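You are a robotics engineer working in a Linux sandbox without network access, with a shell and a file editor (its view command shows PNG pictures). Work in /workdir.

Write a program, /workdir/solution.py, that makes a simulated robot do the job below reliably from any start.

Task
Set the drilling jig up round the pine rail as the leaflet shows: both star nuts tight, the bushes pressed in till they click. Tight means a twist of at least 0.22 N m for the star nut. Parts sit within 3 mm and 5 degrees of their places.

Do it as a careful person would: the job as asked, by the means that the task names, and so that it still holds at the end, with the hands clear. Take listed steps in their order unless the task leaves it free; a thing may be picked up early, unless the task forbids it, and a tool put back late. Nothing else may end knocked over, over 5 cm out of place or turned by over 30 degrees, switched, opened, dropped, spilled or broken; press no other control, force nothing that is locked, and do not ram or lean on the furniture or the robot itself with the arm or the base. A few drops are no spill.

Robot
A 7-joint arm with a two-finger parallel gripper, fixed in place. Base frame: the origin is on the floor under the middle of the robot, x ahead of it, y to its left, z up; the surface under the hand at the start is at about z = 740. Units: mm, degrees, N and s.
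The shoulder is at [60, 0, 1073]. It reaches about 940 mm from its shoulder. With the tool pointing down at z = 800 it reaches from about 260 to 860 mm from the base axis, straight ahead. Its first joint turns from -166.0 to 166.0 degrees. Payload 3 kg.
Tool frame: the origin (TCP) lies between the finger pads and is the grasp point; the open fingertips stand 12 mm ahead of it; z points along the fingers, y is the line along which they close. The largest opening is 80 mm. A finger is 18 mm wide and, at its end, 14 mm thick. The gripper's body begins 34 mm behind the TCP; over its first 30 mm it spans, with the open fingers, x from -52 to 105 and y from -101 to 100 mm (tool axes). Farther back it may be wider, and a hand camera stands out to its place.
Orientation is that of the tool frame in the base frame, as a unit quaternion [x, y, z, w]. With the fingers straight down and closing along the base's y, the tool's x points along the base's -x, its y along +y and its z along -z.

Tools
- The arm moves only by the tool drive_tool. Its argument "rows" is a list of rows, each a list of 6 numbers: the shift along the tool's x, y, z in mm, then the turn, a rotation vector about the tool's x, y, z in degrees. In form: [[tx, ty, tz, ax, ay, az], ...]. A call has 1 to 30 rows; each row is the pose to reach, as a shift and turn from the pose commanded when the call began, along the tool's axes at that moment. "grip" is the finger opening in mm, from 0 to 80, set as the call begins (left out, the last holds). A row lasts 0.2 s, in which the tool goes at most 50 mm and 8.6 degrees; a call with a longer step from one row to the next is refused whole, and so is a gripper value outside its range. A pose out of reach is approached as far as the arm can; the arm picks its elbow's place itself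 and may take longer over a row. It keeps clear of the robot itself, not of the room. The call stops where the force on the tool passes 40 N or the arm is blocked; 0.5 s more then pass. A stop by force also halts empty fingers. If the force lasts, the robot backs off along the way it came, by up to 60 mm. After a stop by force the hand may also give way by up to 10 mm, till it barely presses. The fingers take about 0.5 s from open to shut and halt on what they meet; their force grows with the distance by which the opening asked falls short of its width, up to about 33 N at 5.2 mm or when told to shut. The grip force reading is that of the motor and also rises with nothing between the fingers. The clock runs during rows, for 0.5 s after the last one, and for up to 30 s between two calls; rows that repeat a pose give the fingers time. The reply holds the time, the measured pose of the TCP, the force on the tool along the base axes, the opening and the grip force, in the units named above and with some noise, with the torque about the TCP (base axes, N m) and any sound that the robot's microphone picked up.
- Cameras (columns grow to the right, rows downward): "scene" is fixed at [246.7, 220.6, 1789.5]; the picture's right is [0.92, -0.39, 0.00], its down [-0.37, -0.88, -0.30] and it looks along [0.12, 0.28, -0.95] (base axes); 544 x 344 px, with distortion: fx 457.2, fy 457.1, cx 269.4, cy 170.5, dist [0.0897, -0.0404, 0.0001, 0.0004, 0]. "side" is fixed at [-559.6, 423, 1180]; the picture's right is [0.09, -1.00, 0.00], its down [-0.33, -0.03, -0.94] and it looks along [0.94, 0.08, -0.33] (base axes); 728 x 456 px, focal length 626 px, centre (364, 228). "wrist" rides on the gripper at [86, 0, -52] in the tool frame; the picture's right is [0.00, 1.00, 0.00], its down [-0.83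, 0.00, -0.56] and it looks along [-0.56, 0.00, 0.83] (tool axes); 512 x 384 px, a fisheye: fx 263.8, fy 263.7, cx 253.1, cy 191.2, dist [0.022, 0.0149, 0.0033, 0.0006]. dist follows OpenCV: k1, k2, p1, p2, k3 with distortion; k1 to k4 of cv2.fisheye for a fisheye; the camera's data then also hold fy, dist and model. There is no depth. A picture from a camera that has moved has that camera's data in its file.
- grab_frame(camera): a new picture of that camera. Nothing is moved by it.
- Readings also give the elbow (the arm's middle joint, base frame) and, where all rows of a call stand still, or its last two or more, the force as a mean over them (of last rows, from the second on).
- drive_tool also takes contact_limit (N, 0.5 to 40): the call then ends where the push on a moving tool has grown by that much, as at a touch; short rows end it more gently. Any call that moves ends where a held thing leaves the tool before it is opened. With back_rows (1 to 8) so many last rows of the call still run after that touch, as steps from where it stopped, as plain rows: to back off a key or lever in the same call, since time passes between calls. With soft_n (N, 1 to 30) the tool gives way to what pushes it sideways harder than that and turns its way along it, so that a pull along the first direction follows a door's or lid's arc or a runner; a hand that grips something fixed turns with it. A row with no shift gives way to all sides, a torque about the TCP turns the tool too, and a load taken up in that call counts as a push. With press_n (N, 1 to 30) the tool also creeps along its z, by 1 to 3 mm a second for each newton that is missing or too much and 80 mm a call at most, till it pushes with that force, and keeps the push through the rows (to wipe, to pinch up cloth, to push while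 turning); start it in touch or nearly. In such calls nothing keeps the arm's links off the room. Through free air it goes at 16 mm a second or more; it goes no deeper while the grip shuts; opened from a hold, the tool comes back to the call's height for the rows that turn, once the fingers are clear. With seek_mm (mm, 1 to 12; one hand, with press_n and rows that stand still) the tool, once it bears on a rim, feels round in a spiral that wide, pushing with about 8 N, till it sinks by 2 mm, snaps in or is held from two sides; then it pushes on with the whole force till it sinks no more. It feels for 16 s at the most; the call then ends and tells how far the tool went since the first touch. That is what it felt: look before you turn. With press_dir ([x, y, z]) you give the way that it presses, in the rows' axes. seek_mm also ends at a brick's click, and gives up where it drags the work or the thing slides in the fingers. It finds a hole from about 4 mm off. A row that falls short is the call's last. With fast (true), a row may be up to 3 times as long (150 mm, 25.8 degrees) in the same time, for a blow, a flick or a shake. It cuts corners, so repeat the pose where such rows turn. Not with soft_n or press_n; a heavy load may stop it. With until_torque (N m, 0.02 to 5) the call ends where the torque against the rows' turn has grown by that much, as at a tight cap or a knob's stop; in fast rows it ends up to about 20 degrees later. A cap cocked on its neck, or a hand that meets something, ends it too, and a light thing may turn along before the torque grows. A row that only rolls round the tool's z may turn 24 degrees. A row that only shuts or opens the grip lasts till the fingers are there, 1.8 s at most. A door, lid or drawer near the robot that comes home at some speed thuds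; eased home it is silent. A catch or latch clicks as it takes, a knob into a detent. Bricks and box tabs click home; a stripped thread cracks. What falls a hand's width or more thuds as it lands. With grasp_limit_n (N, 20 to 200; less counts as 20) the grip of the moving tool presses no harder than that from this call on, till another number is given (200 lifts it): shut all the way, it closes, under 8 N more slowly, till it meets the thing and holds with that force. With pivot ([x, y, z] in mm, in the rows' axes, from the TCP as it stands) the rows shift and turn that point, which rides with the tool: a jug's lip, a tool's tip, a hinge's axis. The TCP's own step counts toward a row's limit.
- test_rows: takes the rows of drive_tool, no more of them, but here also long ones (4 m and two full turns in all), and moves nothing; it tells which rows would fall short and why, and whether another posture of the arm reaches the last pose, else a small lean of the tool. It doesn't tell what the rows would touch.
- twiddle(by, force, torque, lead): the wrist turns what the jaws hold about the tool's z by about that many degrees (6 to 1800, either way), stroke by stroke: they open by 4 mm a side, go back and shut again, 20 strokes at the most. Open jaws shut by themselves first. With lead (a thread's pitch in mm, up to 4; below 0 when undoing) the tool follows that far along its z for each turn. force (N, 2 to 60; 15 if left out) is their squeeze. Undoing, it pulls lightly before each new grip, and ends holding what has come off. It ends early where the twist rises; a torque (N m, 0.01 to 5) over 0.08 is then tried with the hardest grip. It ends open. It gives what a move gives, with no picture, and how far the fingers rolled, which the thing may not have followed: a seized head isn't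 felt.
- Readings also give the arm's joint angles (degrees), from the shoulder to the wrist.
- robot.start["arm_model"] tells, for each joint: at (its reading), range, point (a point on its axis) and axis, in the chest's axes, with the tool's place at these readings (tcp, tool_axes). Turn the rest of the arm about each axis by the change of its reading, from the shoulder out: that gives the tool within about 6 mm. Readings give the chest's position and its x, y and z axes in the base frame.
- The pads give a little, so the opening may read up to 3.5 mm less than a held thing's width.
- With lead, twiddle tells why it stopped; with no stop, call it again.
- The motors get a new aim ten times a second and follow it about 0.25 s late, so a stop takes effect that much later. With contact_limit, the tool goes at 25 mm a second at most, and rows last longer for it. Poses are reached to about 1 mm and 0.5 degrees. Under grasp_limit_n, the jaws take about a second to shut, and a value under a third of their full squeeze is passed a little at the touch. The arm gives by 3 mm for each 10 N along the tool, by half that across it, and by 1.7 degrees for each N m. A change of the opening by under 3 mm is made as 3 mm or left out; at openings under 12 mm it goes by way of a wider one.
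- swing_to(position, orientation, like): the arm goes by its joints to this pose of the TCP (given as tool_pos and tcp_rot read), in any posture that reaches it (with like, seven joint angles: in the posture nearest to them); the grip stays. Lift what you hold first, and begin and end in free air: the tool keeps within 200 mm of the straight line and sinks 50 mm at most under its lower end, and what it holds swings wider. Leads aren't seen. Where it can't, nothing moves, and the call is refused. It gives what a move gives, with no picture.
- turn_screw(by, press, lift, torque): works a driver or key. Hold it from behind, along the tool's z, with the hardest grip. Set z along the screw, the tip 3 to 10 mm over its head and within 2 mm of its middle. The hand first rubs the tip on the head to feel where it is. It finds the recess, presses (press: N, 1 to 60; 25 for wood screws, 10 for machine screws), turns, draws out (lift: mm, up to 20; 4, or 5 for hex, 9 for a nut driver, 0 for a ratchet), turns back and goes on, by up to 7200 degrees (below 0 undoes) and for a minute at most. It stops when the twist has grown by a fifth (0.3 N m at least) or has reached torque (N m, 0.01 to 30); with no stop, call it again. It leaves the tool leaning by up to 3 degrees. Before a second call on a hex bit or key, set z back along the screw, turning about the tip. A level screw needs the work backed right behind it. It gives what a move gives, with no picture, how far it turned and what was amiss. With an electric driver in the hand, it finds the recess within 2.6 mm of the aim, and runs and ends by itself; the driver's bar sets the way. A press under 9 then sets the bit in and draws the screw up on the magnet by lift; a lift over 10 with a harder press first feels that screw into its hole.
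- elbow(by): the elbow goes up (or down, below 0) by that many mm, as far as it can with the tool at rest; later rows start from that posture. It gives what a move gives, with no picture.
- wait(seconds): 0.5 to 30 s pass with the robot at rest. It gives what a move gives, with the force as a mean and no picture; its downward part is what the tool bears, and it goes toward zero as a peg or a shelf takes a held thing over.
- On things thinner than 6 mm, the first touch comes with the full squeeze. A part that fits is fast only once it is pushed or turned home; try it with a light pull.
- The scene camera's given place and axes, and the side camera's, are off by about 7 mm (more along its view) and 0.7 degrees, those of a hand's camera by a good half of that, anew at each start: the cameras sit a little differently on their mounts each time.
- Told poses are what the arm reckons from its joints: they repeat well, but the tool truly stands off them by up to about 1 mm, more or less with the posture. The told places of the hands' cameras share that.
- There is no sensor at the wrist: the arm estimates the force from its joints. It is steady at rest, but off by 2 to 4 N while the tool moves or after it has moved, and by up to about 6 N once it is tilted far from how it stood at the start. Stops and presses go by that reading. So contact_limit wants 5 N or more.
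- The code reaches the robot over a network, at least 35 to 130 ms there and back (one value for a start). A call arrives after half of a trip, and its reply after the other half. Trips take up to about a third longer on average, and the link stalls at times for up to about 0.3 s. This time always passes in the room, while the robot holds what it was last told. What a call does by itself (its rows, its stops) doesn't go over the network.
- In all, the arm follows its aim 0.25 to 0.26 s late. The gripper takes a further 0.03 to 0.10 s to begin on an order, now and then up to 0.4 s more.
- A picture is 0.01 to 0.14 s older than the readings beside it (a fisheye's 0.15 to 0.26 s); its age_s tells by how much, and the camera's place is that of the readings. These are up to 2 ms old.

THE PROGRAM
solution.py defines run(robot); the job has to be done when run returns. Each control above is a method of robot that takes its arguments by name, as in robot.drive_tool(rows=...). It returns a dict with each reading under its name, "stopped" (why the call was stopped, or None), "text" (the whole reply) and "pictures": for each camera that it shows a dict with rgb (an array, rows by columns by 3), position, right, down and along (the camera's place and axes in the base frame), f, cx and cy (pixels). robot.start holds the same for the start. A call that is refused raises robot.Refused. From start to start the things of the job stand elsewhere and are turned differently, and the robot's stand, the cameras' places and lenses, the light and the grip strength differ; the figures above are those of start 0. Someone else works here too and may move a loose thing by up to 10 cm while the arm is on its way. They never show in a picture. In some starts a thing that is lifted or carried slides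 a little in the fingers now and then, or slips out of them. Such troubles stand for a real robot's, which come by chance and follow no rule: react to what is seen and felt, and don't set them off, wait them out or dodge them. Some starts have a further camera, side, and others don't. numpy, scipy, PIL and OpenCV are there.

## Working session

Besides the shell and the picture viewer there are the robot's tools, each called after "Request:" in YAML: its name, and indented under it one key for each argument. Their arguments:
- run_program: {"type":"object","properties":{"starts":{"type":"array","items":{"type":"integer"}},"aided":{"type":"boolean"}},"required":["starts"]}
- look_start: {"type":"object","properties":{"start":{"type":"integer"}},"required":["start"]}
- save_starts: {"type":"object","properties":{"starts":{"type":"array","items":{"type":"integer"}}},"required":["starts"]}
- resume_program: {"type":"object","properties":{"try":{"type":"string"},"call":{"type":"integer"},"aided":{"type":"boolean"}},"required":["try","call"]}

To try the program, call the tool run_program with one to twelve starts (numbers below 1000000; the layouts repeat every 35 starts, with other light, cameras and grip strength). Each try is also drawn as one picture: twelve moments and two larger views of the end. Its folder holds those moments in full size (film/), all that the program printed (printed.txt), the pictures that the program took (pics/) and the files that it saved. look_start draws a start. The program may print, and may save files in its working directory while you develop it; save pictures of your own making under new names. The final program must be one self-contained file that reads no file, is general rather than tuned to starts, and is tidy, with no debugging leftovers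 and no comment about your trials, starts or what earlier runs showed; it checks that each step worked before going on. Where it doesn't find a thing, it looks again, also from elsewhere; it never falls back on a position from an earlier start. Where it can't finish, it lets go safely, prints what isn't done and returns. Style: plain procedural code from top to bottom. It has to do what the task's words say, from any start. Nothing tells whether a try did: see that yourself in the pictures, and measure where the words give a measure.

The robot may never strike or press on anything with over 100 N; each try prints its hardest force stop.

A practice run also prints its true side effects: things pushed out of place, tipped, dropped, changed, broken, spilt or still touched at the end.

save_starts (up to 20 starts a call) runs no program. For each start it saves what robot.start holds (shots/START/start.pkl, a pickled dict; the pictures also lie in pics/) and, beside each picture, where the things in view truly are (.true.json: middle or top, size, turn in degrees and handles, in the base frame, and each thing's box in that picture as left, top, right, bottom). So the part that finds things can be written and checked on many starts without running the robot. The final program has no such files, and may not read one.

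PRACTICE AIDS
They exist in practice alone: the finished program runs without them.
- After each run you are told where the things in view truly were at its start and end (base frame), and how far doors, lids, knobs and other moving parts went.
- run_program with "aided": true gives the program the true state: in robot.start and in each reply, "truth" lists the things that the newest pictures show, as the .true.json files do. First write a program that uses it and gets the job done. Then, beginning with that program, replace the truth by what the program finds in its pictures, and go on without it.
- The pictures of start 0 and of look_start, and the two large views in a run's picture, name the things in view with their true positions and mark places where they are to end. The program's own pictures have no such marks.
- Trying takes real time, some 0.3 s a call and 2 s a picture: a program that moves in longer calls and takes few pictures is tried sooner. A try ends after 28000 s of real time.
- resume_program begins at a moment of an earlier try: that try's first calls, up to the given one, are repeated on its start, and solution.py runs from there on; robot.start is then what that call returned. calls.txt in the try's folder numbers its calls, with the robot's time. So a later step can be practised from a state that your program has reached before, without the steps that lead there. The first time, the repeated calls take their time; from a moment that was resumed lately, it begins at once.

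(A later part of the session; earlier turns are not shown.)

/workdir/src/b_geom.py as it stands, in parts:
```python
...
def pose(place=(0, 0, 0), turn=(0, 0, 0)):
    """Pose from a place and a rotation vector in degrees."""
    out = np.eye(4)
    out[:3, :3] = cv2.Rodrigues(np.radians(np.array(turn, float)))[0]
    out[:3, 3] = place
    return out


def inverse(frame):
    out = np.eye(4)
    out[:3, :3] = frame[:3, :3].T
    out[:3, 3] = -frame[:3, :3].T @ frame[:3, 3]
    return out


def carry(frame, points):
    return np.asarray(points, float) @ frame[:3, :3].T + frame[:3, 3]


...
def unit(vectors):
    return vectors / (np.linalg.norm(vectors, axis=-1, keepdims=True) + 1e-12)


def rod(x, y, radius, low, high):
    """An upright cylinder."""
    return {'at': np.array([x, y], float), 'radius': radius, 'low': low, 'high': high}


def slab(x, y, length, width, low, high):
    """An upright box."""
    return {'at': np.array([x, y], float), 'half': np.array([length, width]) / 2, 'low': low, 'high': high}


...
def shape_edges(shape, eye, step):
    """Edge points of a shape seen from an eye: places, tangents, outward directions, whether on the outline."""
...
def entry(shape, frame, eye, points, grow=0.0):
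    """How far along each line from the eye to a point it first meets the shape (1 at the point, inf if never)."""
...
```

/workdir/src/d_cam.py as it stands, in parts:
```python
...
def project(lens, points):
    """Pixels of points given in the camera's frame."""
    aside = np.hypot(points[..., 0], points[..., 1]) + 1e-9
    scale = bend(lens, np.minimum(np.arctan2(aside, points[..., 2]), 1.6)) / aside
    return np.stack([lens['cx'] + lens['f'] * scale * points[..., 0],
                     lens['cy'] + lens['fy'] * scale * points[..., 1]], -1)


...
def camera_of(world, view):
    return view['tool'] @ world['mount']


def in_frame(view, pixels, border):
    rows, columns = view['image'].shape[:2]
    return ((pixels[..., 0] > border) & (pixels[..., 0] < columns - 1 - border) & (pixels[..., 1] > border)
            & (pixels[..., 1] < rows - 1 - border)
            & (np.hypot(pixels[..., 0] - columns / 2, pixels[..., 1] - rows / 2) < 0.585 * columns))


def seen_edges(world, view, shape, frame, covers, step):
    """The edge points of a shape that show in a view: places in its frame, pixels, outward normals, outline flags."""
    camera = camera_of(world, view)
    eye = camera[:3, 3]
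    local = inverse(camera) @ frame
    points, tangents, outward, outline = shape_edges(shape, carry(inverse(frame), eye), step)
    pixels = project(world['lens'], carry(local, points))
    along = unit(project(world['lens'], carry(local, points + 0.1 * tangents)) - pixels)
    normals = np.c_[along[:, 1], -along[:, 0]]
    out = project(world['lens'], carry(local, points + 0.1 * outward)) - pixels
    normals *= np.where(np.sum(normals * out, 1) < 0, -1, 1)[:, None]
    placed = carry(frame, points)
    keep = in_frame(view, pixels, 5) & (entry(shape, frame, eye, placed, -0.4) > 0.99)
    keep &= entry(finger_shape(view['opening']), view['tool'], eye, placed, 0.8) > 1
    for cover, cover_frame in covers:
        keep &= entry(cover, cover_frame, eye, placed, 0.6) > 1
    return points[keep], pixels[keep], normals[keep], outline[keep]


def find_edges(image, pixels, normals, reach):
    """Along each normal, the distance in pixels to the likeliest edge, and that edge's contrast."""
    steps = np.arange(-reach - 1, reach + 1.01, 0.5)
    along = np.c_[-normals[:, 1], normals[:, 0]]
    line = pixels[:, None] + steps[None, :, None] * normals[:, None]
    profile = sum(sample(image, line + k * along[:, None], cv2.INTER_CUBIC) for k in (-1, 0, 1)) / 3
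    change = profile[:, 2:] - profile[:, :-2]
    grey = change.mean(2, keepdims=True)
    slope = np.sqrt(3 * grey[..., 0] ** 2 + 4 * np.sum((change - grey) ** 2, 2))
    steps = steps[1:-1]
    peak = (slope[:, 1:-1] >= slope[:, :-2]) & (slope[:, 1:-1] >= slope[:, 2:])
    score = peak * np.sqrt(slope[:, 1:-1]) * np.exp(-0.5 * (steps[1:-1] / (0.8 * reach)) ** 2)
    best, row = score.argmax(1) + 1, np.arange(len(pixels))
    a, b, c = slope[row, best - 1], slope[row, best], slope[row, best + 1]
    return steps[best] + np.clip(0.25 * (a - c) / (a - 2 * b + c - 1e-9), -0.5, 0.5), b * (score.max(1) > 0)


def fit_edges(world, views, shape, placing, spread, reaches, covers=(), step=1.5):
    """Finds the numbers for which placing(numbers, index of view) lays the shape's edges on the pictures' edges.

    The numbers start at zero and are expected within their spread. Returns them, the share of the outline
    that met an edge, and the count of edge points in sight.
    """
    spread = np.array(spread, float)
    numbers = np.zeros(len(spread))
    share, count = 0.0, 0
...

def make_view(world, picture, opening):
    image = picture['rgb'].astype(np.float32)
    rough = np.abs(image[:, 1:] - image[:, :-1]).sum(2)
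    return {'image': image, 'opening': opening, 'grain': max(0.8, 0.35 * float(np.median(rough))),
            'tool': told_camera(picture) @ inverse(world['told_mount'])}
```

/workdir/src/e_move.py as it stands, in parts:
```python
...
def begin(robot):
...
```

Request:
run_program:
  starts: [0,4,16,24,26,32]
  aided: true

```text
start 0: the program ran to its end; ended at 37 s after 27 calls; force stops 0; side effects: none; picture: runs/008_start0/film.png
truly, at the start (base frame, mm): rest pad middle [172.0, 558.0, 746.0], turned 138.0 degrees; rest pad middle [136.0, 705.0, 746.0], turned 49.0 degrees; round locating stop middle [606.0, 226.0, 753.0], turned -100.0 degrees; round locating stop middle [597.0, 438.0, 753.0], turned 110.0 degrees; round locating stop middle [292.0, 797.0, 753.0], turned 25.0 degrees; pine rail blank middle [53.0, 672.0, 750.0], turned 140.0 degrees; spacer sleeve middle [276.0, 700.0, 756.0], turned -157.0 degrees; spacer sleeve middle [277.0, 415.0, 756.0], turned 74.0 degrees; drill plate middle [460.0, 608.0, 759.0], turned -45.0 degrees; drill bush middle [676.0, 417.0, 751.0], turned -89.0 degrees; drill bush middle [537.0, 197.0, 751.0], turned 174.0 degrees; star nut middle [256.0, 328.0, 754.0], turned 178.0 degrees; star nut middle [421.0, 293.0, 754.0], turned 24.0 degrees
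truly, at the end (base frame, mm): rest pad middle [172.0, 558.0, 746.0], turned 138.0 degrees; rest pad middle [136.0, 705.0, 746.0], turned 49.0 degrees; round locating stop middle [606.0, 226.0, 753.0], turned -100.0 degrees; round locating stop middle [597.0, 438.0, 753.0], turned 110.0 degrees; round locating stop middle [292.0, 797.0, 753.0], turned 25.0 degrees; pine rail blank middle [53.0, 672.0, 750.0], turned 140.0 degrees; spacer sleeve middle [276.0, 700.0, 756.0], turned -157.0 degrees; spacer sleeve middle [277.0, 415.0, 756.0], turned 74.0 degrees; drill plate middle [460.0, 608.0, 759.0], turned -45.0 degrees; drill bush middle [676.0, 417.0, 751.0], turned -89.0 degrees; drill bush middle [537.0, 197.0, 751.0], turned 174.0 degrees; star nut middle [256.0, 328.0, 754.0], turned 178.0 degrees; star nut middle [421.0, 293.0, 754.0], turned 24.0 degrees; jig leaflet middle [641.0, 658.0, 873.0], turned -43.0 degrees
hint [-2.  7.  0.] True
(-270, 60, 330) False None [71.9, 63.6, 14.5, 30.1, 1.7, 107.6, 36.2]
(0, 60, 330) False None [59.0, 64.1, 11.0, 28.1, -1.4, 111.6, 20.7]
(270, 60, 330) False None [40.2, 64.6, 4.2, 26.4, -5.2, 113.9, -3.2]

start 4: the program ran to its end; ended at 36 s after 28 calls; force stops 0; side effects: none; picture: runs/008_start4/film.png
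truly, at the start (base frame, mm): rest pad middle [320.0, 724.0, 746.0], turned -142.0 degrees; rest pad middle [316.0, 837.0, 746.0], turned -97.0 degrees; round locating stop middle [333.0, 326.0, 753.0], turned 116.0 degrees; round locating stop middle [677.0, 569.0, 753.0], turned -28.0 degrees; round locating stop middle [171.0, 828.0, 753.0], turned -25.0 degrees; pine rail blank middle [189.0, 722.0, 750.0], turned 28.0 degrees; spacer sleeve middle [64.0, 794.0, 756.0], turned 150.0 degrees; spacer sleeve middle [80.0, 589.0, 756.0], turned 129.0 degrees; drill plate middle [460.0, 608.0, 759.0], turned -45.0 degrees; drill bush middle [470.0, 380.0, 752.0], turned 134.0 degrees; drill bush middle [719.0, 322.0, 751.0], turned 115.0 degrees; star nut middle [291.0, 416.0, 754.0], turned -158.0 degrees; star nut middle [650.0, 399.0, 754.0], turned 32.0 degrees
truly, at the end (base frame, mm): rest pad middle [320.0, 724.0, 746.0], turned -142.0 degrees; rest pad middle [316.0, 837.0, 746.0], turned -97.0 degrees; round locating stop middle [333.0, 326.0, 753.0], turned 116.0 degrees; round locating stop middle [677.0, 569.0, 753.0], turned -28.0 degrees; round locating stop middle [171.0, 828.0, 753.0], turned -25.0 degrees; pine rail blank middle [189.0, 722.0, 750.0], turned 28.0 degrees; spacer sleeve middle [64.0, 794.0, 756.0], turned 150.0 degrees; spacer sleeve middle [80.0, 589.0, 756.0], turned 129.0 degrees; drill plate middle [460.0, 608.0, 759.0], turned -45.0 degrees; drill bush middle [470.0, 380.0, 752.0], turned 134.0 degrees; drill bush middle [719.0, 322.0, 751.0], turned 115.0 degrees; star nut middle [291.0, 416.0, 754.0], turned -158.0 degrees; star nut middle [650.0, 399.0, 754.0], turned 32.0 degrees; jig leaflet middle [561.0, 808.0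, 873.0], turned -48.0 degrees
hint [-59.  34.   0.] True
(-270, 60, 330) False None [72.3, 64.3, 14.1, 28.6, 1.6, 108.3, 36.0]
(0, 60, 330) False None [58.1, 64.2, 10.7, 28.0, -1.3, 111.6, 19.6]
(270, 60, 330) False None [39.8, 63.3, 3.8, 29.0, -4.9, 112.8, -3.7]

start 16: the program ran to its end; ended at 33 s after 26 calls; force stops 0; side effects: none; picture: runs/008_start16/film.png
truly, at the start (base frame, mm): rest pad middle [300.0, 383.0, 746.0], turned -82.0 degrees; rest pad middle [229.0, 756.0, 746.0], turned -132.0 degrees; round locating stop middle [652.0, 582.0, 753.0], turned 170.0 degrees; round locating stop middle [621.0, 274.0, 753.0], turned 170.0 degrees; round locating stop middle [514.0, 706.0, 753.0], turned 76.0 degrees; pine rail blank middle [175.0, 624.0, 750.0], turned 53.0 degrees; spacer sleeve middle [330.0, 634.0, 756.0], turned -139.0 degrees; spacer sleeve middle [331.0, 433.0, 756.0], turned 41.0 degrees; drill plate middle [566.0, 573.0, 759.0], turned -45.0 degrees; drill bush middle [365.0, 320.0, 751.0], turned 58.0 degrees; drill bush middle [666.0, 433.0, 751.0], turned -48.0 degrees; star nut middle [470.0, 213.0, 754.0], turned -125.0 degrees; star nut middle [794.0, 369.0, 754.0], turned -107.0 degrees
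truly, at the end (base frame, mm): rest pad middle [300.0, 383.0, 746.0], turned -82.0 degrees; rest pad middle [229.0, 756.0, 746.0], turned -132.0 degrees; round locating stop middle [652.0, 582.0, 753.0], turned 170.0 degrees; round locating stop middle [621.0, 274.0, 753.0], turned 170.0 degrees; round locating stop middle [514.0, 706.0, 753.0], turned 76.0 degrees; pine rail blank middle [175.0, 624.0, 750.0], turned 53.0 degrees; spacer sleeve middle [330.0, 634.0, 756.0], turned -139.0 degrees; spacer sleeve middle [331.0, 433.0, 756.0], turned 41.0 degrees; drill plate middle [566.0, 573.0, 759.0], turned -45.0 degrees; drill bush middle [365.0, 320.0, 751.0], turned 58.0 degrees; drill bush middle [666.0, 433.0, 751.0], turned -48.0 degrees; star nut middle [470.0, 213.0, 754.0], turned -125.0 degrees; star nut middle [794.0, 369.0, 754.0], turned -107.0 degrees; jig leaflet middle [759.0, 707.0, 873.0], turned -44.0 degrees
hint [ 25. -32.   0.] True
(-270, 60, 330) False None [66.3, 63.4, 6.9, 29.3, 4.7, 109.8, 26.1]
(0, 60, 330) False None [63.0, 64.3, 6.2, 27.7, 3.8, 111.2, 22.7]
(270, 60, 330) False None [47.2, 63.4, 5.1, 28.8, -2.1, 112.5, 5.2]

start 24: the program ran to its end; ended at 33 s after 24 calls; force stops 0; side effects: none; picture: runs/008_start24/film.png
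truly, at the start (base frame, mm): rest pad middle [587.0, 294.0, 746.0], turned -179.0 degrees; rest pad middle [653.0, 205.0, 746.0], turned 71.0 degrees; round locating stop middle [660.0, -309.0, 753.0], turned 177.0 degrees; round locating stop middle [467.0, -46.0, 753.0], turned -150.0 degrees; round locating stop middle [562.0, 219.0, 753.0], turned -170.0 degrees; pine rail blank middle [854.0, 263.0, 750.0], turned 162.0 degrees; spacer sleeve middle [394.0, 157.0, 756.0], turned -164.0 degrees; spacer sleeve middle [507.0, 247.0, 756.0], turned -148.0 degrees; drill plate middle [705.0, 5.0, 759.0], turned -90.0 degrees; drill bush middle [496.0, -365.0, 751.0], turned 8.0 degrees; drill bush middle [688.0, -186.0, 751.0], turned -64.0 degrees; star nut middle [356.0, -241.0, 754.0], turned 80.0 degrees; star nut middle [753.0, -178.0, 754.0], turned -146.0 degrees
truly, at the end (base frame, mm): rest pad middle [587.0, 294.0, 746.0], turned -179.0 degrees; rest pad middle [653.0, 205.0, 746.0], turned 71.0 degrees; round locating stop middle [660.0, -309.0, 753.0], turned 177.0 degrees; round locating stop middle [467.0, -46.0, 753.0], turned -150.0 degrees; round locating stop middle [562.0, 219.0, 753.0], turned -170.0 degrees; pine rail blank middle [854.0, 263.0, 750.0], turned 162.0 degrees; spacer sleeve middle [394.0, 157.0, 756.0], turned -164.0 degrees; spacer sleeve middle [507.0, 247.0, 756.0], turned -148.0 degrees; drill plate middle [705.0, 5.0, 759.0], turned -90.0 degrees; drill bush middle [496.0, -365.0, 751.0], turned 8.0 degrees; drill bush middle [688.0, -186.0, 751.0], turned -64.0 degrees; star nut middle [356.0, -241.0, 754.0], turned 80.0 degrees; star nut middle [753.0, -178.0, 754.0], turned -146.0 degrees; jig leaflet middle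 [910.0, -62.0, 873.0], turned -91.0 degrees
hint [ 43. -18.   0.] True

start 26: the program ran to its end; ended at 40 s after 29 calls; force stops 0; side effects: none; picture: runs/008_start26/film.png
truly, at the start (base frame, mm): rest pad middle [633.0, -449.0, 746.0], turned 36.0 degrees; rest pad middle [563.0, -376.0, 746.0], turned 57.0 degrees; round locating stop middle [71.0, -530.0, 753.0], turned -145.0 degrees; round locating stop middle [95.0, -712.0, 753.0], turned 74.0 degrees; round locating stop middle [444.0, -236.0, 753.0], turned 14.0 degrees; pine rail blank middle [648.0, -249.0, 750.0], turned -163.0 degrees; spacer sleeve middle [389.0, -114.0, 756.0], turned -179.0 degrees; spacer sleeve middle [282.0, -381.0, 756.0], turned 11.0 degrees; drill plate middle [467.0, -530.0, 759.0], turned -135.0 degrees; drill bush middle [264.0, -716.0, 751.0], turned -3.0 degrees; drill bush middle [114.0, -602.0, 751.0], turned 68.0 degrees; star nut middle [127.0, -490.0, 754.0], turned -162.0 degrees; star nut middle [205.0, -755.0, 754.0], turned -127.0 degrees
truly, at the end (base frame, mm): rest pad middle [633.0, -449.0, 746.0], turned 36.0 degrees; rest pad middle [563.0, -376.0, 746.0], turned 57.0 degrees; round locating stop middle [71.0, -530.0, 753.0], turned -145.0 degrees; round locating stop middle [95.0, -712.0, 753.0], turned 74.0 degrees; round locating stop middle [444.0, -236.0, 753.0], turned 14.0 degrees; pine rail blank middle [648.0, -249.0, 750.0], turned -163.0 degrees; spacer sleeve middle [389.0, -114.0, 756.0], turned -179.0 degrees; spacer sleeve middle [282.0, -381.0, 756.0], turned 11.0 degrees; drill plate middle [467.0, -530.0, 759.0], turned -135.0 degrees; drill bush middle [264.0, -716.0, 751.0], turned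 -3.0 degrees; drill bush middle [114.0, -602.0, 751.0], turned 68.0 degrees; star nut middle [127.0, -490.0, 754.0], turned -162.0 degrees; star nut middle [205.0, -755.0, 754.0], turned -127.0 degrees; jig leaflet middle [514.0, -760.0, 873.0], turned -124.0 degrees
hint [100.  -5.   0.] True
(270, 60, 330) False None [-65.3, 64.9, 2.5, 26.2, -10.9, 112.4, -20.4]

start 32: the program ran to its end; ended at 35 s after 25 calls; force stops 0; side effects: none; picture: runs/008_start32/film.png
truly, at the start (base frame, mm): rest pad middle [701.0, 53.0, 746.0], turned -163.0 degrees; rest pad middle [482.0, 289.0, 746.0], turned -67.0 degrees; round locating stop middle [752.0, -336.0, 753.0], turned -65.0 degrees; round locating stop middle [567.0, -552.0, 753.0], turned 162.0 degrees; round locating stop middle [617.0, 130.0, 753.0], turned 56.0 degrees; pine rail blank middle [462.0, 148.0, 750.0], turned -28.0 degrees; spacer sleeve middle [698.0, 159.0, 756.0], turned -102.0 degrees; spacer sleeve middle [428.0, -16.0, 756.0], turned -130.0 degrees; drill plate middle [705.0, -145.0, 759.0], turned -90.0 degrees; drill bush middle [756.0, -243.0, 751.0], turned -139.0 degrees; drill bush middle [542.0, -428.0, 751.0], turned -121.0 degrees; star nut middle [457.0, -173.0, 754.0], turned 39.0 degrees; star nut middle [706.0, -402.0, 754.0], turned -33.0 degrees; thumb nut middle [557.0, 395.0, 747.0], turned -90.0 degrees
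truly, at the end (base frame, mm): rest pad middle [701.0, 53.0, 746.0], turned -163.0 degrees; rest pad middle [482.0, 289.0, 746.0], turned -67.0 degrees; round locating stop middle [752.0, -336.0, 753.0], turned -65.0 degrees; round locating stop middle [567.0, -552.0, 753.0], turned 162.0 degrees; round locating stop middle [617.0, 130.0, 753.0], turned 56.0 degrees; pine rail blank middle [462.0, 148.0, 750.0], turned -28.0 degrees; spacer sleeve middle [698.0, 159.0, 756.0], turned -102.0 degrees; spacer sleeve middle [428.0, -16.0, 756.0], turned -130.0 degrees; drill plate middle [705.0, -145.0, 759.0], turned -90.0 degrees; drill bush middle [756.0, -243.0, 751.0], turned -139.0 degrees; drill bush middle [542.0, -428.0, 751.0], turned -121.0 degrees; star nut middle [457.0, -173.0, 754.0], turned 39.0 degrees; star nut middle [706.0, -402.0, 754.0], turned -33.0 degrees; jig leaflet middle [908.0, -279.0, 873.0], turned -84.0 degrees
hint [ 46. -38.   0.] True
(270, 60, 330) False None [-16.9, 65.1, -20.3, 27.6, 6.8, 111.1, -28.3]
```

```bash
cd /workdir; python3 - <<E
import pickle,cv2,numpy as np
rows=[]
for s,ks in ((4,(0,1,2)),(4,(3,4,5)),(16,(0,2,4)),(32,(1,2,5))):
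    st,J,log=pickle.load(open(f'runs/008_start{s}/log.pkl','rb'))
    rows.append(np.hstack([log[k][1]['rgb'][:,:,::-1] for k in ks]))
cv2.imwrite('dev/t.png',np.vstack(rows))
E
```

```text
(no output)
```

View /workdir/dev/t.png

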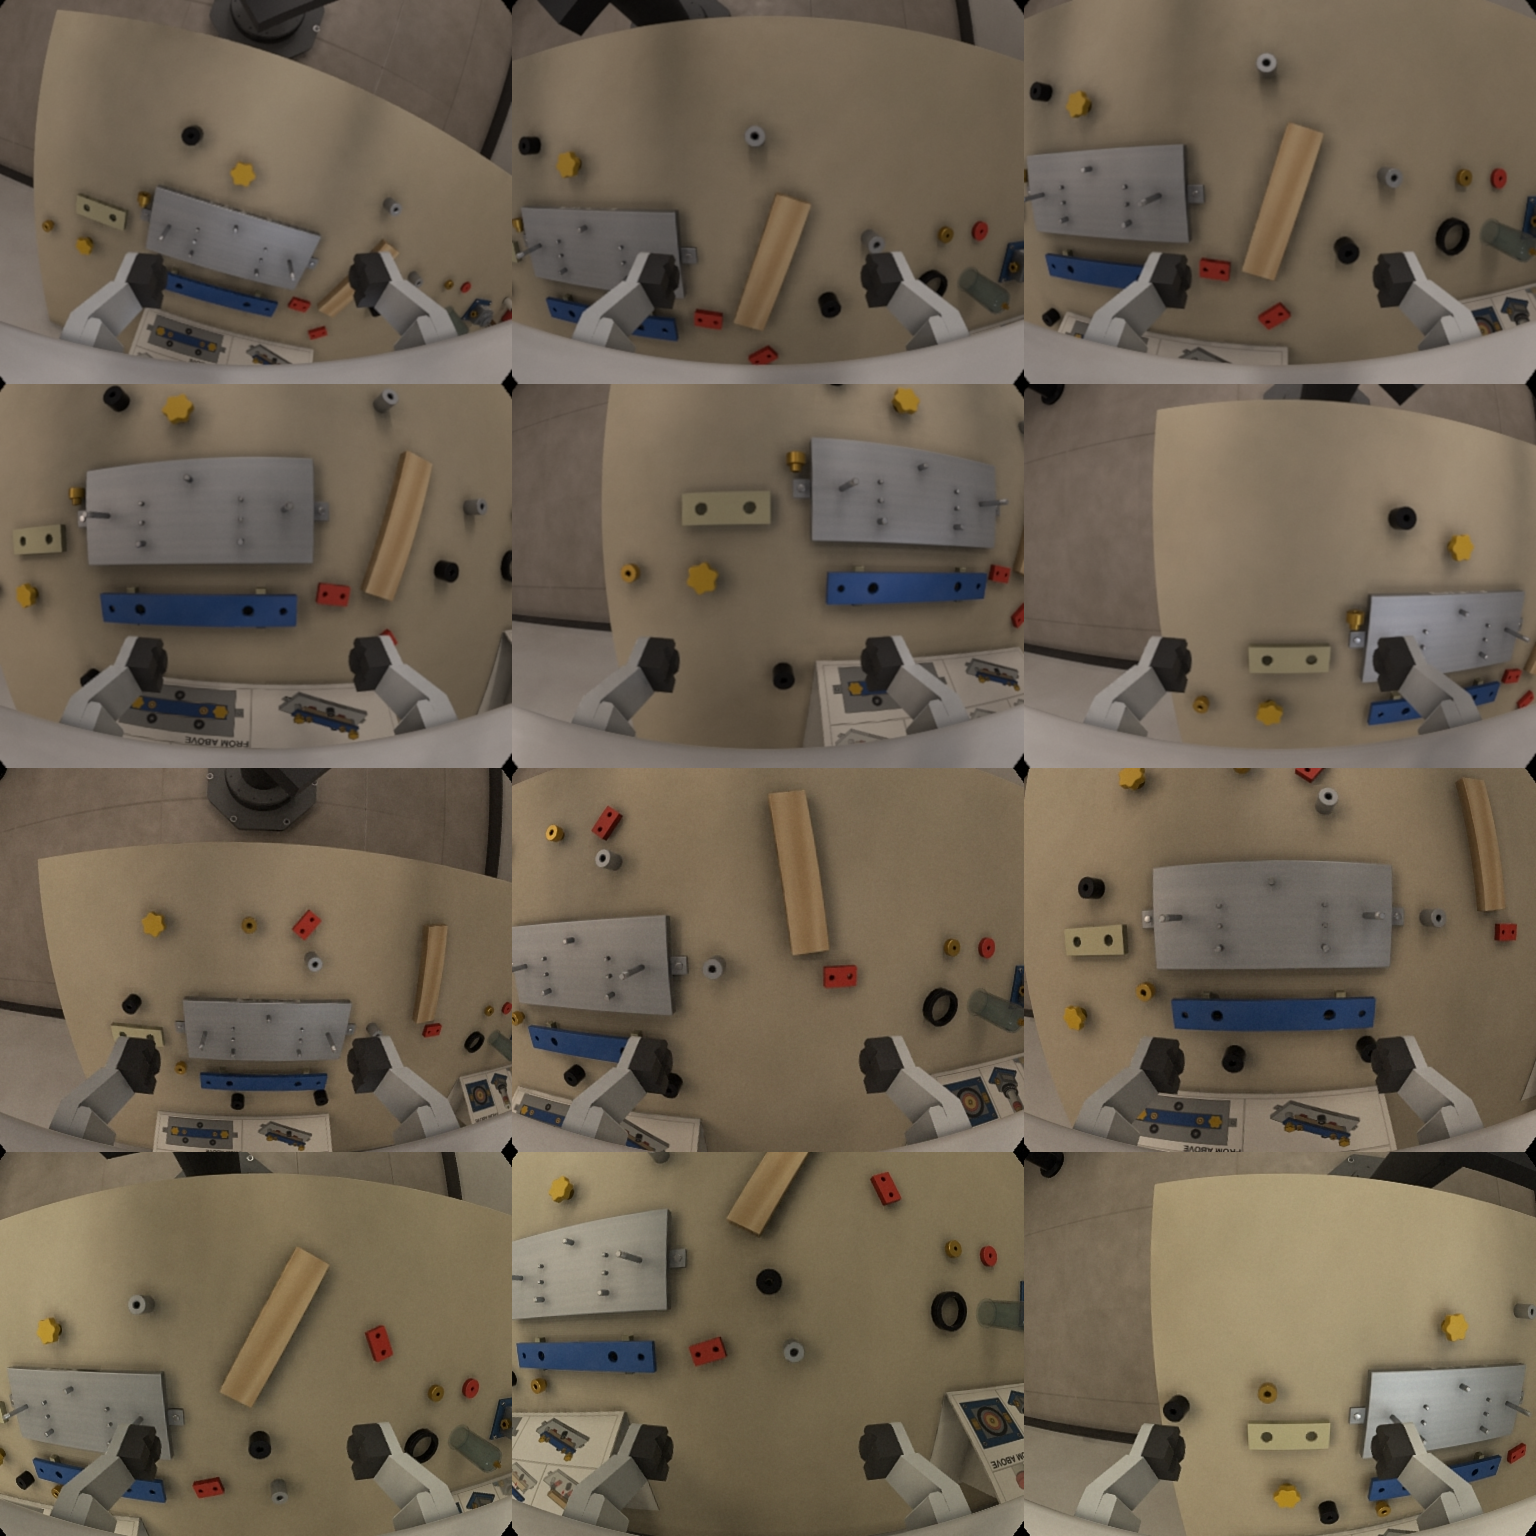

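```bash
cd /workdir; cat > src/c_parts.py <<'E'

# ---------------------------------------------------------------- the jig and its parts

def hole(x, y, size, low, high):
    return dict(rod(x, y, size, low, high), hole=True)


SIDES = (-1, 1)
DECK = 16.0
STUD_X, STUD_TOP = 113.0, 69.5
PAD_X, STOP_Y, BUSH_X = 62.0, 38.3, 70.0
STOP_PLACES = [(-PAD_X, STOP_Y), (PAD_X, STOP_Y), (0.0, -STOP_Y)]
BASE = ([slab(0, 0, 299.5, 129.5, 0, DECK)]
        + [rod(s * STUD_X, 0, 3.9, DECK, STUD_TOP) for s in SIDES]
        + [rod(s * PAD_X, t * 12, 2.8, DECK, 23.6) for s in SIDES for t in SIDES]
        + [rod(x, y, 3.9, DECK, 33) for x, y in STOP_PLACES])

# Each part stands on z = 0 of its own frame, the way up that it is fitted.
SHAPES = {
    'pad': [slab(0, 0, 25.8, 41.8, 0, 12)] + [hole(0, s * 12, 3.4, 0, 12) for s in SIDES],
    'stop': [rod(0, 0, 14.9, 0, 27)],
    'sleeve': [rod(0, 0, 11.9, 0, 32)],
    'rail': [slab(0, 0, 199.8, 44.8, 0, 20)],
    'plate': [slab(0, 0, 259.8, 39.8, 0, 10)] + [hole(s * STUD_X, 0, 4.4, 0, 10) for s in SIDES]
             + [hole(s * BUSH_X, 0, 7.0, 0, 10) for s in SIDES],
    'nut': [rod(0, 0, 9.5, 0, 15.5), dict(rod(0, 0, 17.5, 15.5, 28), lobes=2.2)],
    'bush': [rod(0, 0, 6.5, 0, 9.5), rod(0, 0, 11.8, 9.5, 23)],
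}
STRETCHED = 33.0

E
cat > dev/common.py <<'E'
import glob,pickle,sys,time,json
exec(''.join(open(f).read() for f in sorted(glob.glob('/workdir/src/*.py'))))
class Fake:
    def __init__(s,st): s.start=st
def load(run):
    st,J,log=pickle.load(open(run+'/log.pkl','rb'));W=begin(Fake(st))
    V=[dict(make_view(W,p,r['gripper_width']),tag=t,reading=r) for t,p,r in log]
    return W,J,V
def truth(s):
    th={}
    for c in ('scene','wrist','side'):
        for t in json.load(open(f'/workdir/shots/{s%35}/pics/000_{c}.true.json'))['things']: th[(t['name'],tuple(t['centre']))]=t
    return list(th.values())
def draw(W,view,items,c=None,half=40,z=6,covers=()):
    u=project(W['lens'],carry(inverse(camera_of(W,view)),c)).astype(int) if c is not None else np.array([256,192])
    hw,hh=(half,half) if c is not None else (256,192)
    im=cv2.getRectSubPix(view['image'],(2*hw+1,2*hh+1),(float(u[0]),float(u[1])))
    im=cv2.resize((255*(np.clip(im[:,:,::-1]/220,0,1))**.75).astype(np.uint8),None,fx=z,fy=z,interpolation=cv2.INTER_CUBIC)
    for sh,F in items:
        X,px,n,o=seen_edges(W,view,sh,F,covers,1.5)
        for q,oo in zip(px,o): cv2.circle(im,tuple(((q-u+[hw+.5,hh+.5])*z).astype(int)),1 if z>3 else 0,(0,0,255) if oo else (0,255,0),-1)
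    return im
E
cat > dev/g3.py <<'E'
exec(open('dev/common.py').read())
for run in sorted(glob.glob('runs/008_*')):
    W,J,V=load(run);t0=time.time()
    C=[v for v in V if v['tag']=='cal']+[V[3],V[6]]
    M0=W['mount'];n=len(C)
    def placing(x,i):
        return C[i]['tool']@M0@inverse(M0@pose(x[:3],x[3:6]))@inverse(C[i]['tool'])@pose(x[10+3*i:13+3*i])@J@pose(x[6:9],(0,0,x[9]))
    x,s,c=fit_edges(W,C,BASE[:1],placing,[4,4,4,.5,.5,.5,3,3,.1,1]+[.02]*3*n,[10,8,5,3,2],step=4)
    x1=x
    x2,s,c=fit_edges(W,C,BASE,lambda x,i:placing(x+x1,i),[4,4,4,.5,.5,.5,3,3,.1,1]+[.02]*3*n,[3,2,2,2],step=2)
    x=x1+x2
    W['mount']=M0@pose(x[:3],x[3:6]);J1=J@pose(x[6:9],(0,0,x[9]))
    print(run,x[:10].round(2),round(s,2),c,W['mount'][:3,3].round(1),round(time.time()-t0,1))
    print('   ',' '.join(str(fit_edges(W,[v],BASE,lambda y,i:J1@pose(y[:3],(0,0,y[3])),[2,2,2,.3],[3,2,2])[0].round(1)) for v in V[1:]))
    pickle.dump((W['mount'],J1),open(run+'/cal.pkl','wb'))
E
python3 dev/g3.py
```

```text
runs/008_start0 [ 4.29  2.58  0.95 -0.06  0.76 -0.09 -1.13 -0.49  0.06  0.3 ] 0.94 5448 [ 83.9   3.8 -53.6] 0.3
    [ 0.1  1.9 -1.7 -0. ] [ 0.8  1.  -1.1 -0. ] [ 2.  -0.4 -1.1  0. ] [-0.6 -1.5  0.6 -0. ] [-0.9 -1.5  1.9  0.1] [-0.4  0.5 -0.3 -0.1] [ 0.1 -0.2  0.5  0. ] [ 0.3  0.2 -0.5  0.1] [-0.  -0.  -0.2 -0. ] [ 0.3 -0.1  0.1  0. ] [-0.2  0.1 -0.2  0. ]
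runs/008_start16 [ 0.42 -1.96  1.52 -0.16 -0.09  0.28  0.02 -1.2   0.09  0.07] 0.96 5332 [ 87.1  -0.  -51. ] 0.3
    [ 1.1  0.9  0.1 -0.2] [ 1.8 -0.8 -1.3 -0.1] [ 1.2  0.2 -0.9 -0.1] [ 1.  -0.4 -1.1 -0.1] [-0.4 -0.7  0.3  0. ] [ 0.2 -0.2 -0.   0. ] [-0.1 -0.2  0.1  0.2] [ 0.4  0.2 -0.3  0. ] [ 0.1 -0.   0.3 -0. ] [-0.3  0.1 -0.3 -0. ] [-0.2  0.1  0.3 -0. ]
runs/008_start24 [ 1.9  -0.55 -3.24 -0.02 -0.29  0.26 -0.18 -0.1   0.18 -0.15] 0.96 5323 [ 89.1   2.2 -55.5] 0.3
    [ 0.4  0.1 -1.2  0. ] [ 0.5 -0.9 -1.1  0. ] [ 0.  -0.4 -0.4  0.1] [-0.7 -0.4 -0.   0.1] [-0.5  0.6  0.4  0.1] [-0.   0.2 -0.1 -0. ] [0.1 0.2 0.  0. ] [ 0.3 -0.1 -0.2  0. ] [ 0.1 -0.  -0.3  0. ] [-0.4 -0.1 -0.1 -0. ] [-0.1  0.3  0.3  0. ]
runs/008_start26 [ 4.46  1.45  4.95 -0.12 -0.15 -0.18  0.68  0.45  0.18  0.  ] 0.97 5397 [ 82.2   4.1 -49.8] 0.3
    [ 0.8  0.7 -1.  -0.2] [ 1.9 -0.4 -3.1  0.1] [ 0.5 -0.4 -1.   0.1] [-1.2 -0.6 -0.1 -0.1] [-0.4 -0.6  1.6  0. ] [ 0.2  0.  -0.4 -0.1] [-0.1  0.1  0.4  0. ] [-0.1  0.  -0.8  0. ] [ 0.  -0.  -0.1 -0. ] [-0.1  0.1  0.1 -0.1] [0.  0.  0.2 0.1]
runs/008_start32 [ 0.01 -1.75 -0.13  0.3  -0.06  0.41 -0.16 -0.38  0.07  0.02] 0.98 5271 [ 88.3   0.2 -51.9] 0.3
    [ 0.9  0.2 -1.  -0.1] [ 1.4 -0.5 -2.   0. ] [ 0.  -0.3 -0.5  0.1] [-0.5 -0.7 -0.2 -0.1] [-0.6  0.1  0.3  0. ] [ 0.2  0.3 -0.6 -0.1] [0.1 0.1 0.2 0. ] [ 0.5 -0.1 -0.3  0. ] [-0.6  0.  -0.5  0. ] [-0.3 -0.1 -0.1 -0.1] [-0.1  0.3  0.4  0. ]
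runs/008_start4 [-2.03  3.58 -4.58 -0.39 -0.02 -0.01  0.15 -1.25  0.31 -0.05] 0.95 5415 [ 86.3  -2.3 -58.7] 0.3
    [ 0.4  0.4 -1.1 -0. ] [0.2 0.1 0.4 0. ] [-0.1 -0.3 -0.1  0.2] [-0.6 -0.4  1.6  0.1] [-1.  -0.3  1.6  0. ] [-0.2 -0.1  0.  -0. ] [0.2 0.  0.1 0.1] [ 0.7  0.3 -0.6  0.1] [-0.  -0.1  0.1  0. ] [ 0.3  0.2 -0.2 -0.1] [-0.3 -0.   0.2 -0. ]
```

```bash
cd /workdir; cat > dev/g4.py <<'E'
exec(open('dev/common.py').read())
_fs=finger_shape
finger_shape=lambda o:[slab(0,0,1,1,-200,-199)]
def pads(o,x): return [slab(0,s*(o/2+x[3]/2+x[4]),x[0],x[3],x[1],x[2]) for s in SIDES]
out=[]
x0=[17.6,-7,10.5,10,0]
for run in sorted(glob.glob('runs/008_*')):
    W,J,V=load(run);W['mount'],J=pickle.load(open(run+'/cal.pkl','rb'))
    v=dict(V[1]);v['image']=np.median([u['image'] for u in V[1:]],0).astype(np.float32)
    c=carry(v['tool'],[0,-44,0])
    out.append(draw(W,v,[(pads(80,x0),v['tool'])],c,45,5))
cv2.imwrite('dev/t.png',np.vstack([np.hstack(out[:3]),np.hstack(out[3:])]))
E
python3 dev/g4.py
```

```text
(no output)
```

View /workdir/dev/t.png

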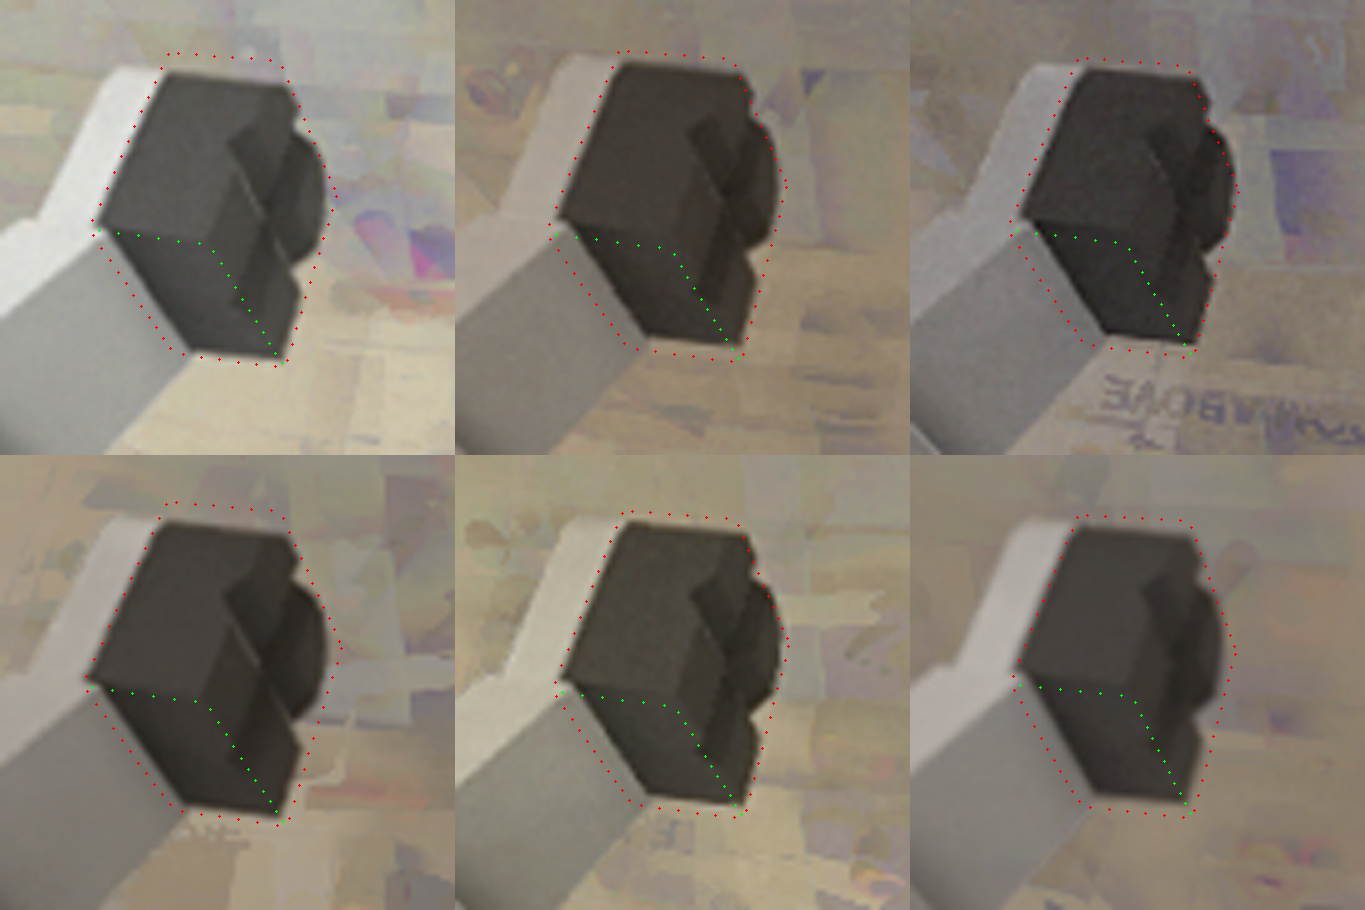

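```bash
cd /workdir; python3 - <<'E'
s=open('src/d_cam.py').read()
a=s.index('def seen_edges');b=s.index('def find_edges');c=s.index('def fit_edges');d=s.index('def make_view')
seen='''def hand_cover(view):
    return [(finger_shape(view['opening']), view['tool'])]


def seen_edges(world, view, shape, frame, covers, step):
    """The edge points of a shape that show in a view: places in its frame, pixels, outward normals, outline flags."""
    camera = camera_of(world, view)
    eye = camera[:3, 3]
    local = inverse(camera) @ frame
    points, tangents, outward, outline = shape_edges(shape, carry(inverse(frame), eye), step)
    pixels = project(world['lens'], carry(local, points))
    along = unit(project(world['lens'], carry(local, points + 0.1 * tangents)) - pixels)
    normals = np.c_[along[:, 1], -along[:, 0]]
    out = project(world['lens'], carry(local, points + 0.1 * outward)) - pixels
    normals *= np.where(np.sum(normals * out, 1) < 0, -1, 1)[:, None]
    placed = carry(frame, points)
    keep = in_frame(view, pixels, 5) & (entry(shape, frame, eye, placed, -0.4) > 0.99)
    for cover, cover_frame in covers:
        keep &= entry(cover, cover_frame, eye, placed, 0.6) > 1
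    return points[keep], pixels[keep], normals[keep], outline[keep]


'''
fit='''def fit_edges(world, sights, spread, reaches, step=1.5):
    """Finds the numbers that lay shapes' edges on the pictures' edges.

    A sight is a view, a shape, a function from the numbers to the shape's pose, and the shapes that may hide it.
    The numbers start at zero and are expected within their spread. Returns them, the share of the outline
    that met an edge, and the count of edge points in sight.
    """
    spread = np.array(spread, float)
    numbers = np.zeros(len(spread))
    share, count = 0.0, 0
    for reach in reaches:
        met, rows = [], []
        for view, shape, placing, covers in sights:
            frame = placing(numbers)
            points, pixels, normals, outline = seen_edges(world, view, shape, frame, covers, step)
            if len(points) < 6:
                continue
            offset, contrast = find_edges(view['image'], pixels, normals, reach)
            back = inverse(camera_of(world, view))
            slopes = np.zeros((len(points), len(spread)))
            for k, nudge in enumerate(0.01 * np.eye(len(spread))):
                moved = project(world['lens'], carry(back @ placing(numbers + nudge), points))
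                slopes[:, k] = np.sum((moved - pixels) * normals, 1) / 0.01
            trust = np.clip(contrast / view['grain'] / 4 - 0.5, 0, 1) * np.where(outline, 1, 0.6)
            rows.append((slopes, offset, trust))
            met.append(((np.abs(offset) < 1.2) & (contrast > 2.5 * view['grain']))[outline])
        if not rows:
            return numbers, 0.0, 0
        slopes, offset, trust = (np.concatenate(column) for column in zip(*rows))
        change = np.zeros(len(spread))
        for width in (0.6 * reach, 0.35 * reach, 0.3 * reach):
            weight = trust / (1 + ((offset - slopes @ change) / width) ** 2) ** 2 / (0.5 * reach) ** 2
            change = np.linalg.solve(np.diag(spread ** -2) + slopes.T @ (slopes * weight[:, None]),
                                     slopes.T @ (weight * offset) - numbers / spread ** 2)
        numbers = numbers + change
        met = np.concatenate(met)
        share, count = (met.mean() if len(met) else 0.0), len(offset)
    return numbers, share, count


'''
open('src/d_cam.py','w').write(s[:a]+seen+s[b:c]+fit+s[d:])
s=open('dev/common.py').read().replace("seen_edges(W,view,sh,F,covers,1.5)","seen_edges(W,view,sh,F,hand_cover(view) if covers==() else covers,1.5)")
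open('dev/common.py','w').write(s)
E
cat > dev/g4.py <<'E'
exec(open('dev/common.py').read())
def pads(o,x): return [slab(x[5],s*(o/2+x[3]/2+x[4]),x[0],x[3],x[1],x[2]) for s in SIDES]
D=[]
for run in sorted(glob.glob('runs/008_*')):
    W,J,V=load(run);W['mount'],J=pickle.load(open(run+'/cal.pkl','rb'));D.append((W,V[7:]))
x=np.array([17.5,-6,9.5,9.5,0,0.]);off=np.zeros((6,3))
for it in range(4):
    for j in range(5):
        def cost(a):
            y=x.copy();y[j]=a;t=0
            for (W,V),o in zip(D,off):
                for v in V[:2]:
                    X,px,n,ol=seen_edges(W,v,pads(80,y),v['tool']@pose(o),[],1);d,g=find_edges(v['image'],px,n,3);t+=np.mean(np.minimum(d*d,2))
            return t
        A=x[j]+np.arange(-.8,.9,.1);x[j]=A[np.argmin([cost(a) for a in A])]
    for k,(W,V) in enumerate(D):
        off[k],s,c=fit_edges(W,[(v,pads(80,x),lambda n,v=v:v['tool']@pose(n),[]) for v in V],[2,2,2],[4,3,2,2],1)
    m=off.mean(0);print(x.round(2),m.round(2),s);x[1:3]+=m[2];off[:,2]-=m[2]
print(off.round(2))
E
python3 dev/g4.py
```

```text
[17.7 -5.7  9.4  9.5  0.2  0. ] [-0.05 -0.12 -0.31] 0.6731707317073171
[17.4  -5.81  9.09  9.3   0.3   0.  ] [ 0.04 -0.15  0.01] 0.6743902439024391
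[17.7  -5.89  8.81  9.1   0.4   0.  ] [ 0.01 -0.14  0.21] 0.8292682926829268
[18.   -5.79  8.81  9.    0.4   0.  ] [ 0.06 -0.14  0.05] 0.844047619047619
[[-0.19 -0.21 -0.36]
 [-0.29 -0.24  0.61]
 [ 0.14  0.31  0.26]
 [-0.29 -0.57 -0.28]
 [ 0.42  0.12 -0.05]
 [ 0.57 -0.25 -0.19]]
```

```bash
cd /workdir; cat > dev/g5.py <<'E'
exec(open('dev/common.py').read())
KN={'rest pad':'pad','round locating stop':'stop','pine rail blank':'rail','spacer sleeve':'sleeve','drill plate':'plate','drill bush':'bush','star nut':'nut'}
pts={}
for run in sorted(glob.glob('runs/008_*')):
    s=int(run.split('start')[1]);W,J,V=load(run);W['mount'],J=pickle.load(open(run+'/cal.pkl','rb'))
    items=[(KN[t['name']],SHAPES[KN[t['name']]],pose((*t['centre'][:2],t['foot_top_z'][0]),(0,0,t['yaw']))) for t in truth(s) if t['name'] in KN and not t['tilt']]+[('base',BASE[:1],J),('holder',[slab(250,0,110,36,0,14)],J)]
    acc={}
    for v in V[1:]:
        C=camera_of(W,v);P=carry(C,W['rays']);eye=C[:3,3]
        fg=entry(finger_shape(80),v['tool'],eye,P,2)<1e5
        L=np.log(cv2.GaussianBlur(v['image'],(0,0),.8)+4)
        F=np.dstack([L[...,0]-L[...,1],L[...,2]-L[...,1],L[...,1]])
        g=carry(inverse(J),eye+(P-eye)*((740-eye[2])/(P[...,2:]-eye[2])))
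        tb=(abs(g[...,0])<430)&(abs(g[...,1])<250)&~fg&in_frame(v,np.dstack(np.meshgrid(np.arange(512),np.arange(384))),4)&(P[...,2]<eye[2])
        ms=[]
        for k,sh,T in items:
            m=(entry(sh,T,eye,P)<1e5);tb&=~cv2.dilate(m.astype(np.uint8),np.ones((5,5))).astype(bool);ms.append((k,cv2.erode((m&~fg).astype(np.uint8),np.ones((4,4))).astype(bool)))
        ref=np.median(F[tb],0)
        acc.setdefault('table',[]).append((F[tb]-ref)[::20])
        for k,m in ms: acc.setdefault(k,[]).append(F[m]-ref)
    print(s,ref.round(2))
    for k in acc: pts.setdefault(k,[]).append(np.vstack(acc[k]))
col={'pad':(0,0,255),'stop':(0,0,0),'rail':(60,130,200),'sleeve':(255,0,255),'plate':(200,80,0),'bush':(0,140,0),'nut':(0,220,255),'base':(150,150,150),'table':(255,255,0),'holder':(0,255,100)}
M=np.full((800,1400,3),255,np.uint8)
for k,l in pts.items():
    a=np.vstack(l);print(k,[np.percentile(a[:,i],[3,20,50,80,97]).round(2).tolist() for i in range(3)])
    a=a[np.random.permutation(len(a))[:4000]]
    for r,b,g in a:
        cv2.circle(M,(int(300+r*300),int(300-b*300)),0,col[k]);cv2.circle(M,(int(1200+g*200),int(300-b*300)),0,col[k])
cv2.imwrite('dev/t.png',M)
E
python3 dev/g5.py
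```

```text
0 [ 0.06 -0.17  4.93]
16 [ 0.14 -0.23  4.62]
24 [ 0.11 -0.14  4.43]
26 [ 0.12 -0.2   4.65]
32 [ 0.11 -0.25  4.71]
4 [ 0.12 -0.18  4.64]
table [[-0.03, -0.01, 0.0, 0.01, 0.02], [-0.03, -0.01, -0.0, 0.01, 0.04], [-0.46, -0.15, -0.0, 0.09, 0.21]]
pad [[0.64, 0.87, 0.95, 1.03, 1.26], [-0.24, -0.11, -0.04, -0.01, 0.03], [-1.98, -1.5, -1.01, -0.88, -0.67]]
stop [[-0.11, -0.05, -0.01, 0.04, 0.1], [-0.12, -0.02, 0.08, 0.16, 0.22], [-2.61, -2.22, -1.85, -1.56, -1.09]]
rail [[0.05, 0.06, 0.08, 0.11, 0.13], [-0.22, -0.15, -0.12, -0.09, -0.08], [-0.69, -0.19, -0.0, 0.08, 0.16]]
sleeve [[-0.1, -0.08, -0.05, -0.03, -0.02], [0.03, 0.06, 0.1, 0.16, 0.19], [-1.25, -0.61, -0.4, -0.04, 0.19]]
plate [[-0.57, -0.52, -0.48, -0.44, -0.34], [0.52, 0.6, 0.63, 0.65, 0.67], [-1.38, -0.76, -0.65, -0.51, -0.32]]
bush [[0.11, 0.15, 0.17, 0.21, 0.32], [-1.08, -0.89, -0.67, -0.57, -0.43], [-1.42, -0.64, -0.43, -0.15, 0.37]]
nut [[0.1, 0.13, 0.14, 0.16, 0.19], [-1.14, -0.96, -0.84, -0.68, -0.47], [-0.98, -0.38, 0.02, 0.13, 0.25]]
base [[-0.12, -0.1, -0.08, -0.07, -0.06], [0.13, 0.15, 0.17, 0.19, 0.22], [-0.33, -0.07, 0.02, 0.15, 0.31]]
holder [[-0.04, -0.03, -0.0, 0.01, 0.02], [-0.11, -0.07, -0.02, 0.0, 0.02], [-0.61, -0.19, -0.01, 0.12, 0.24]]
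```

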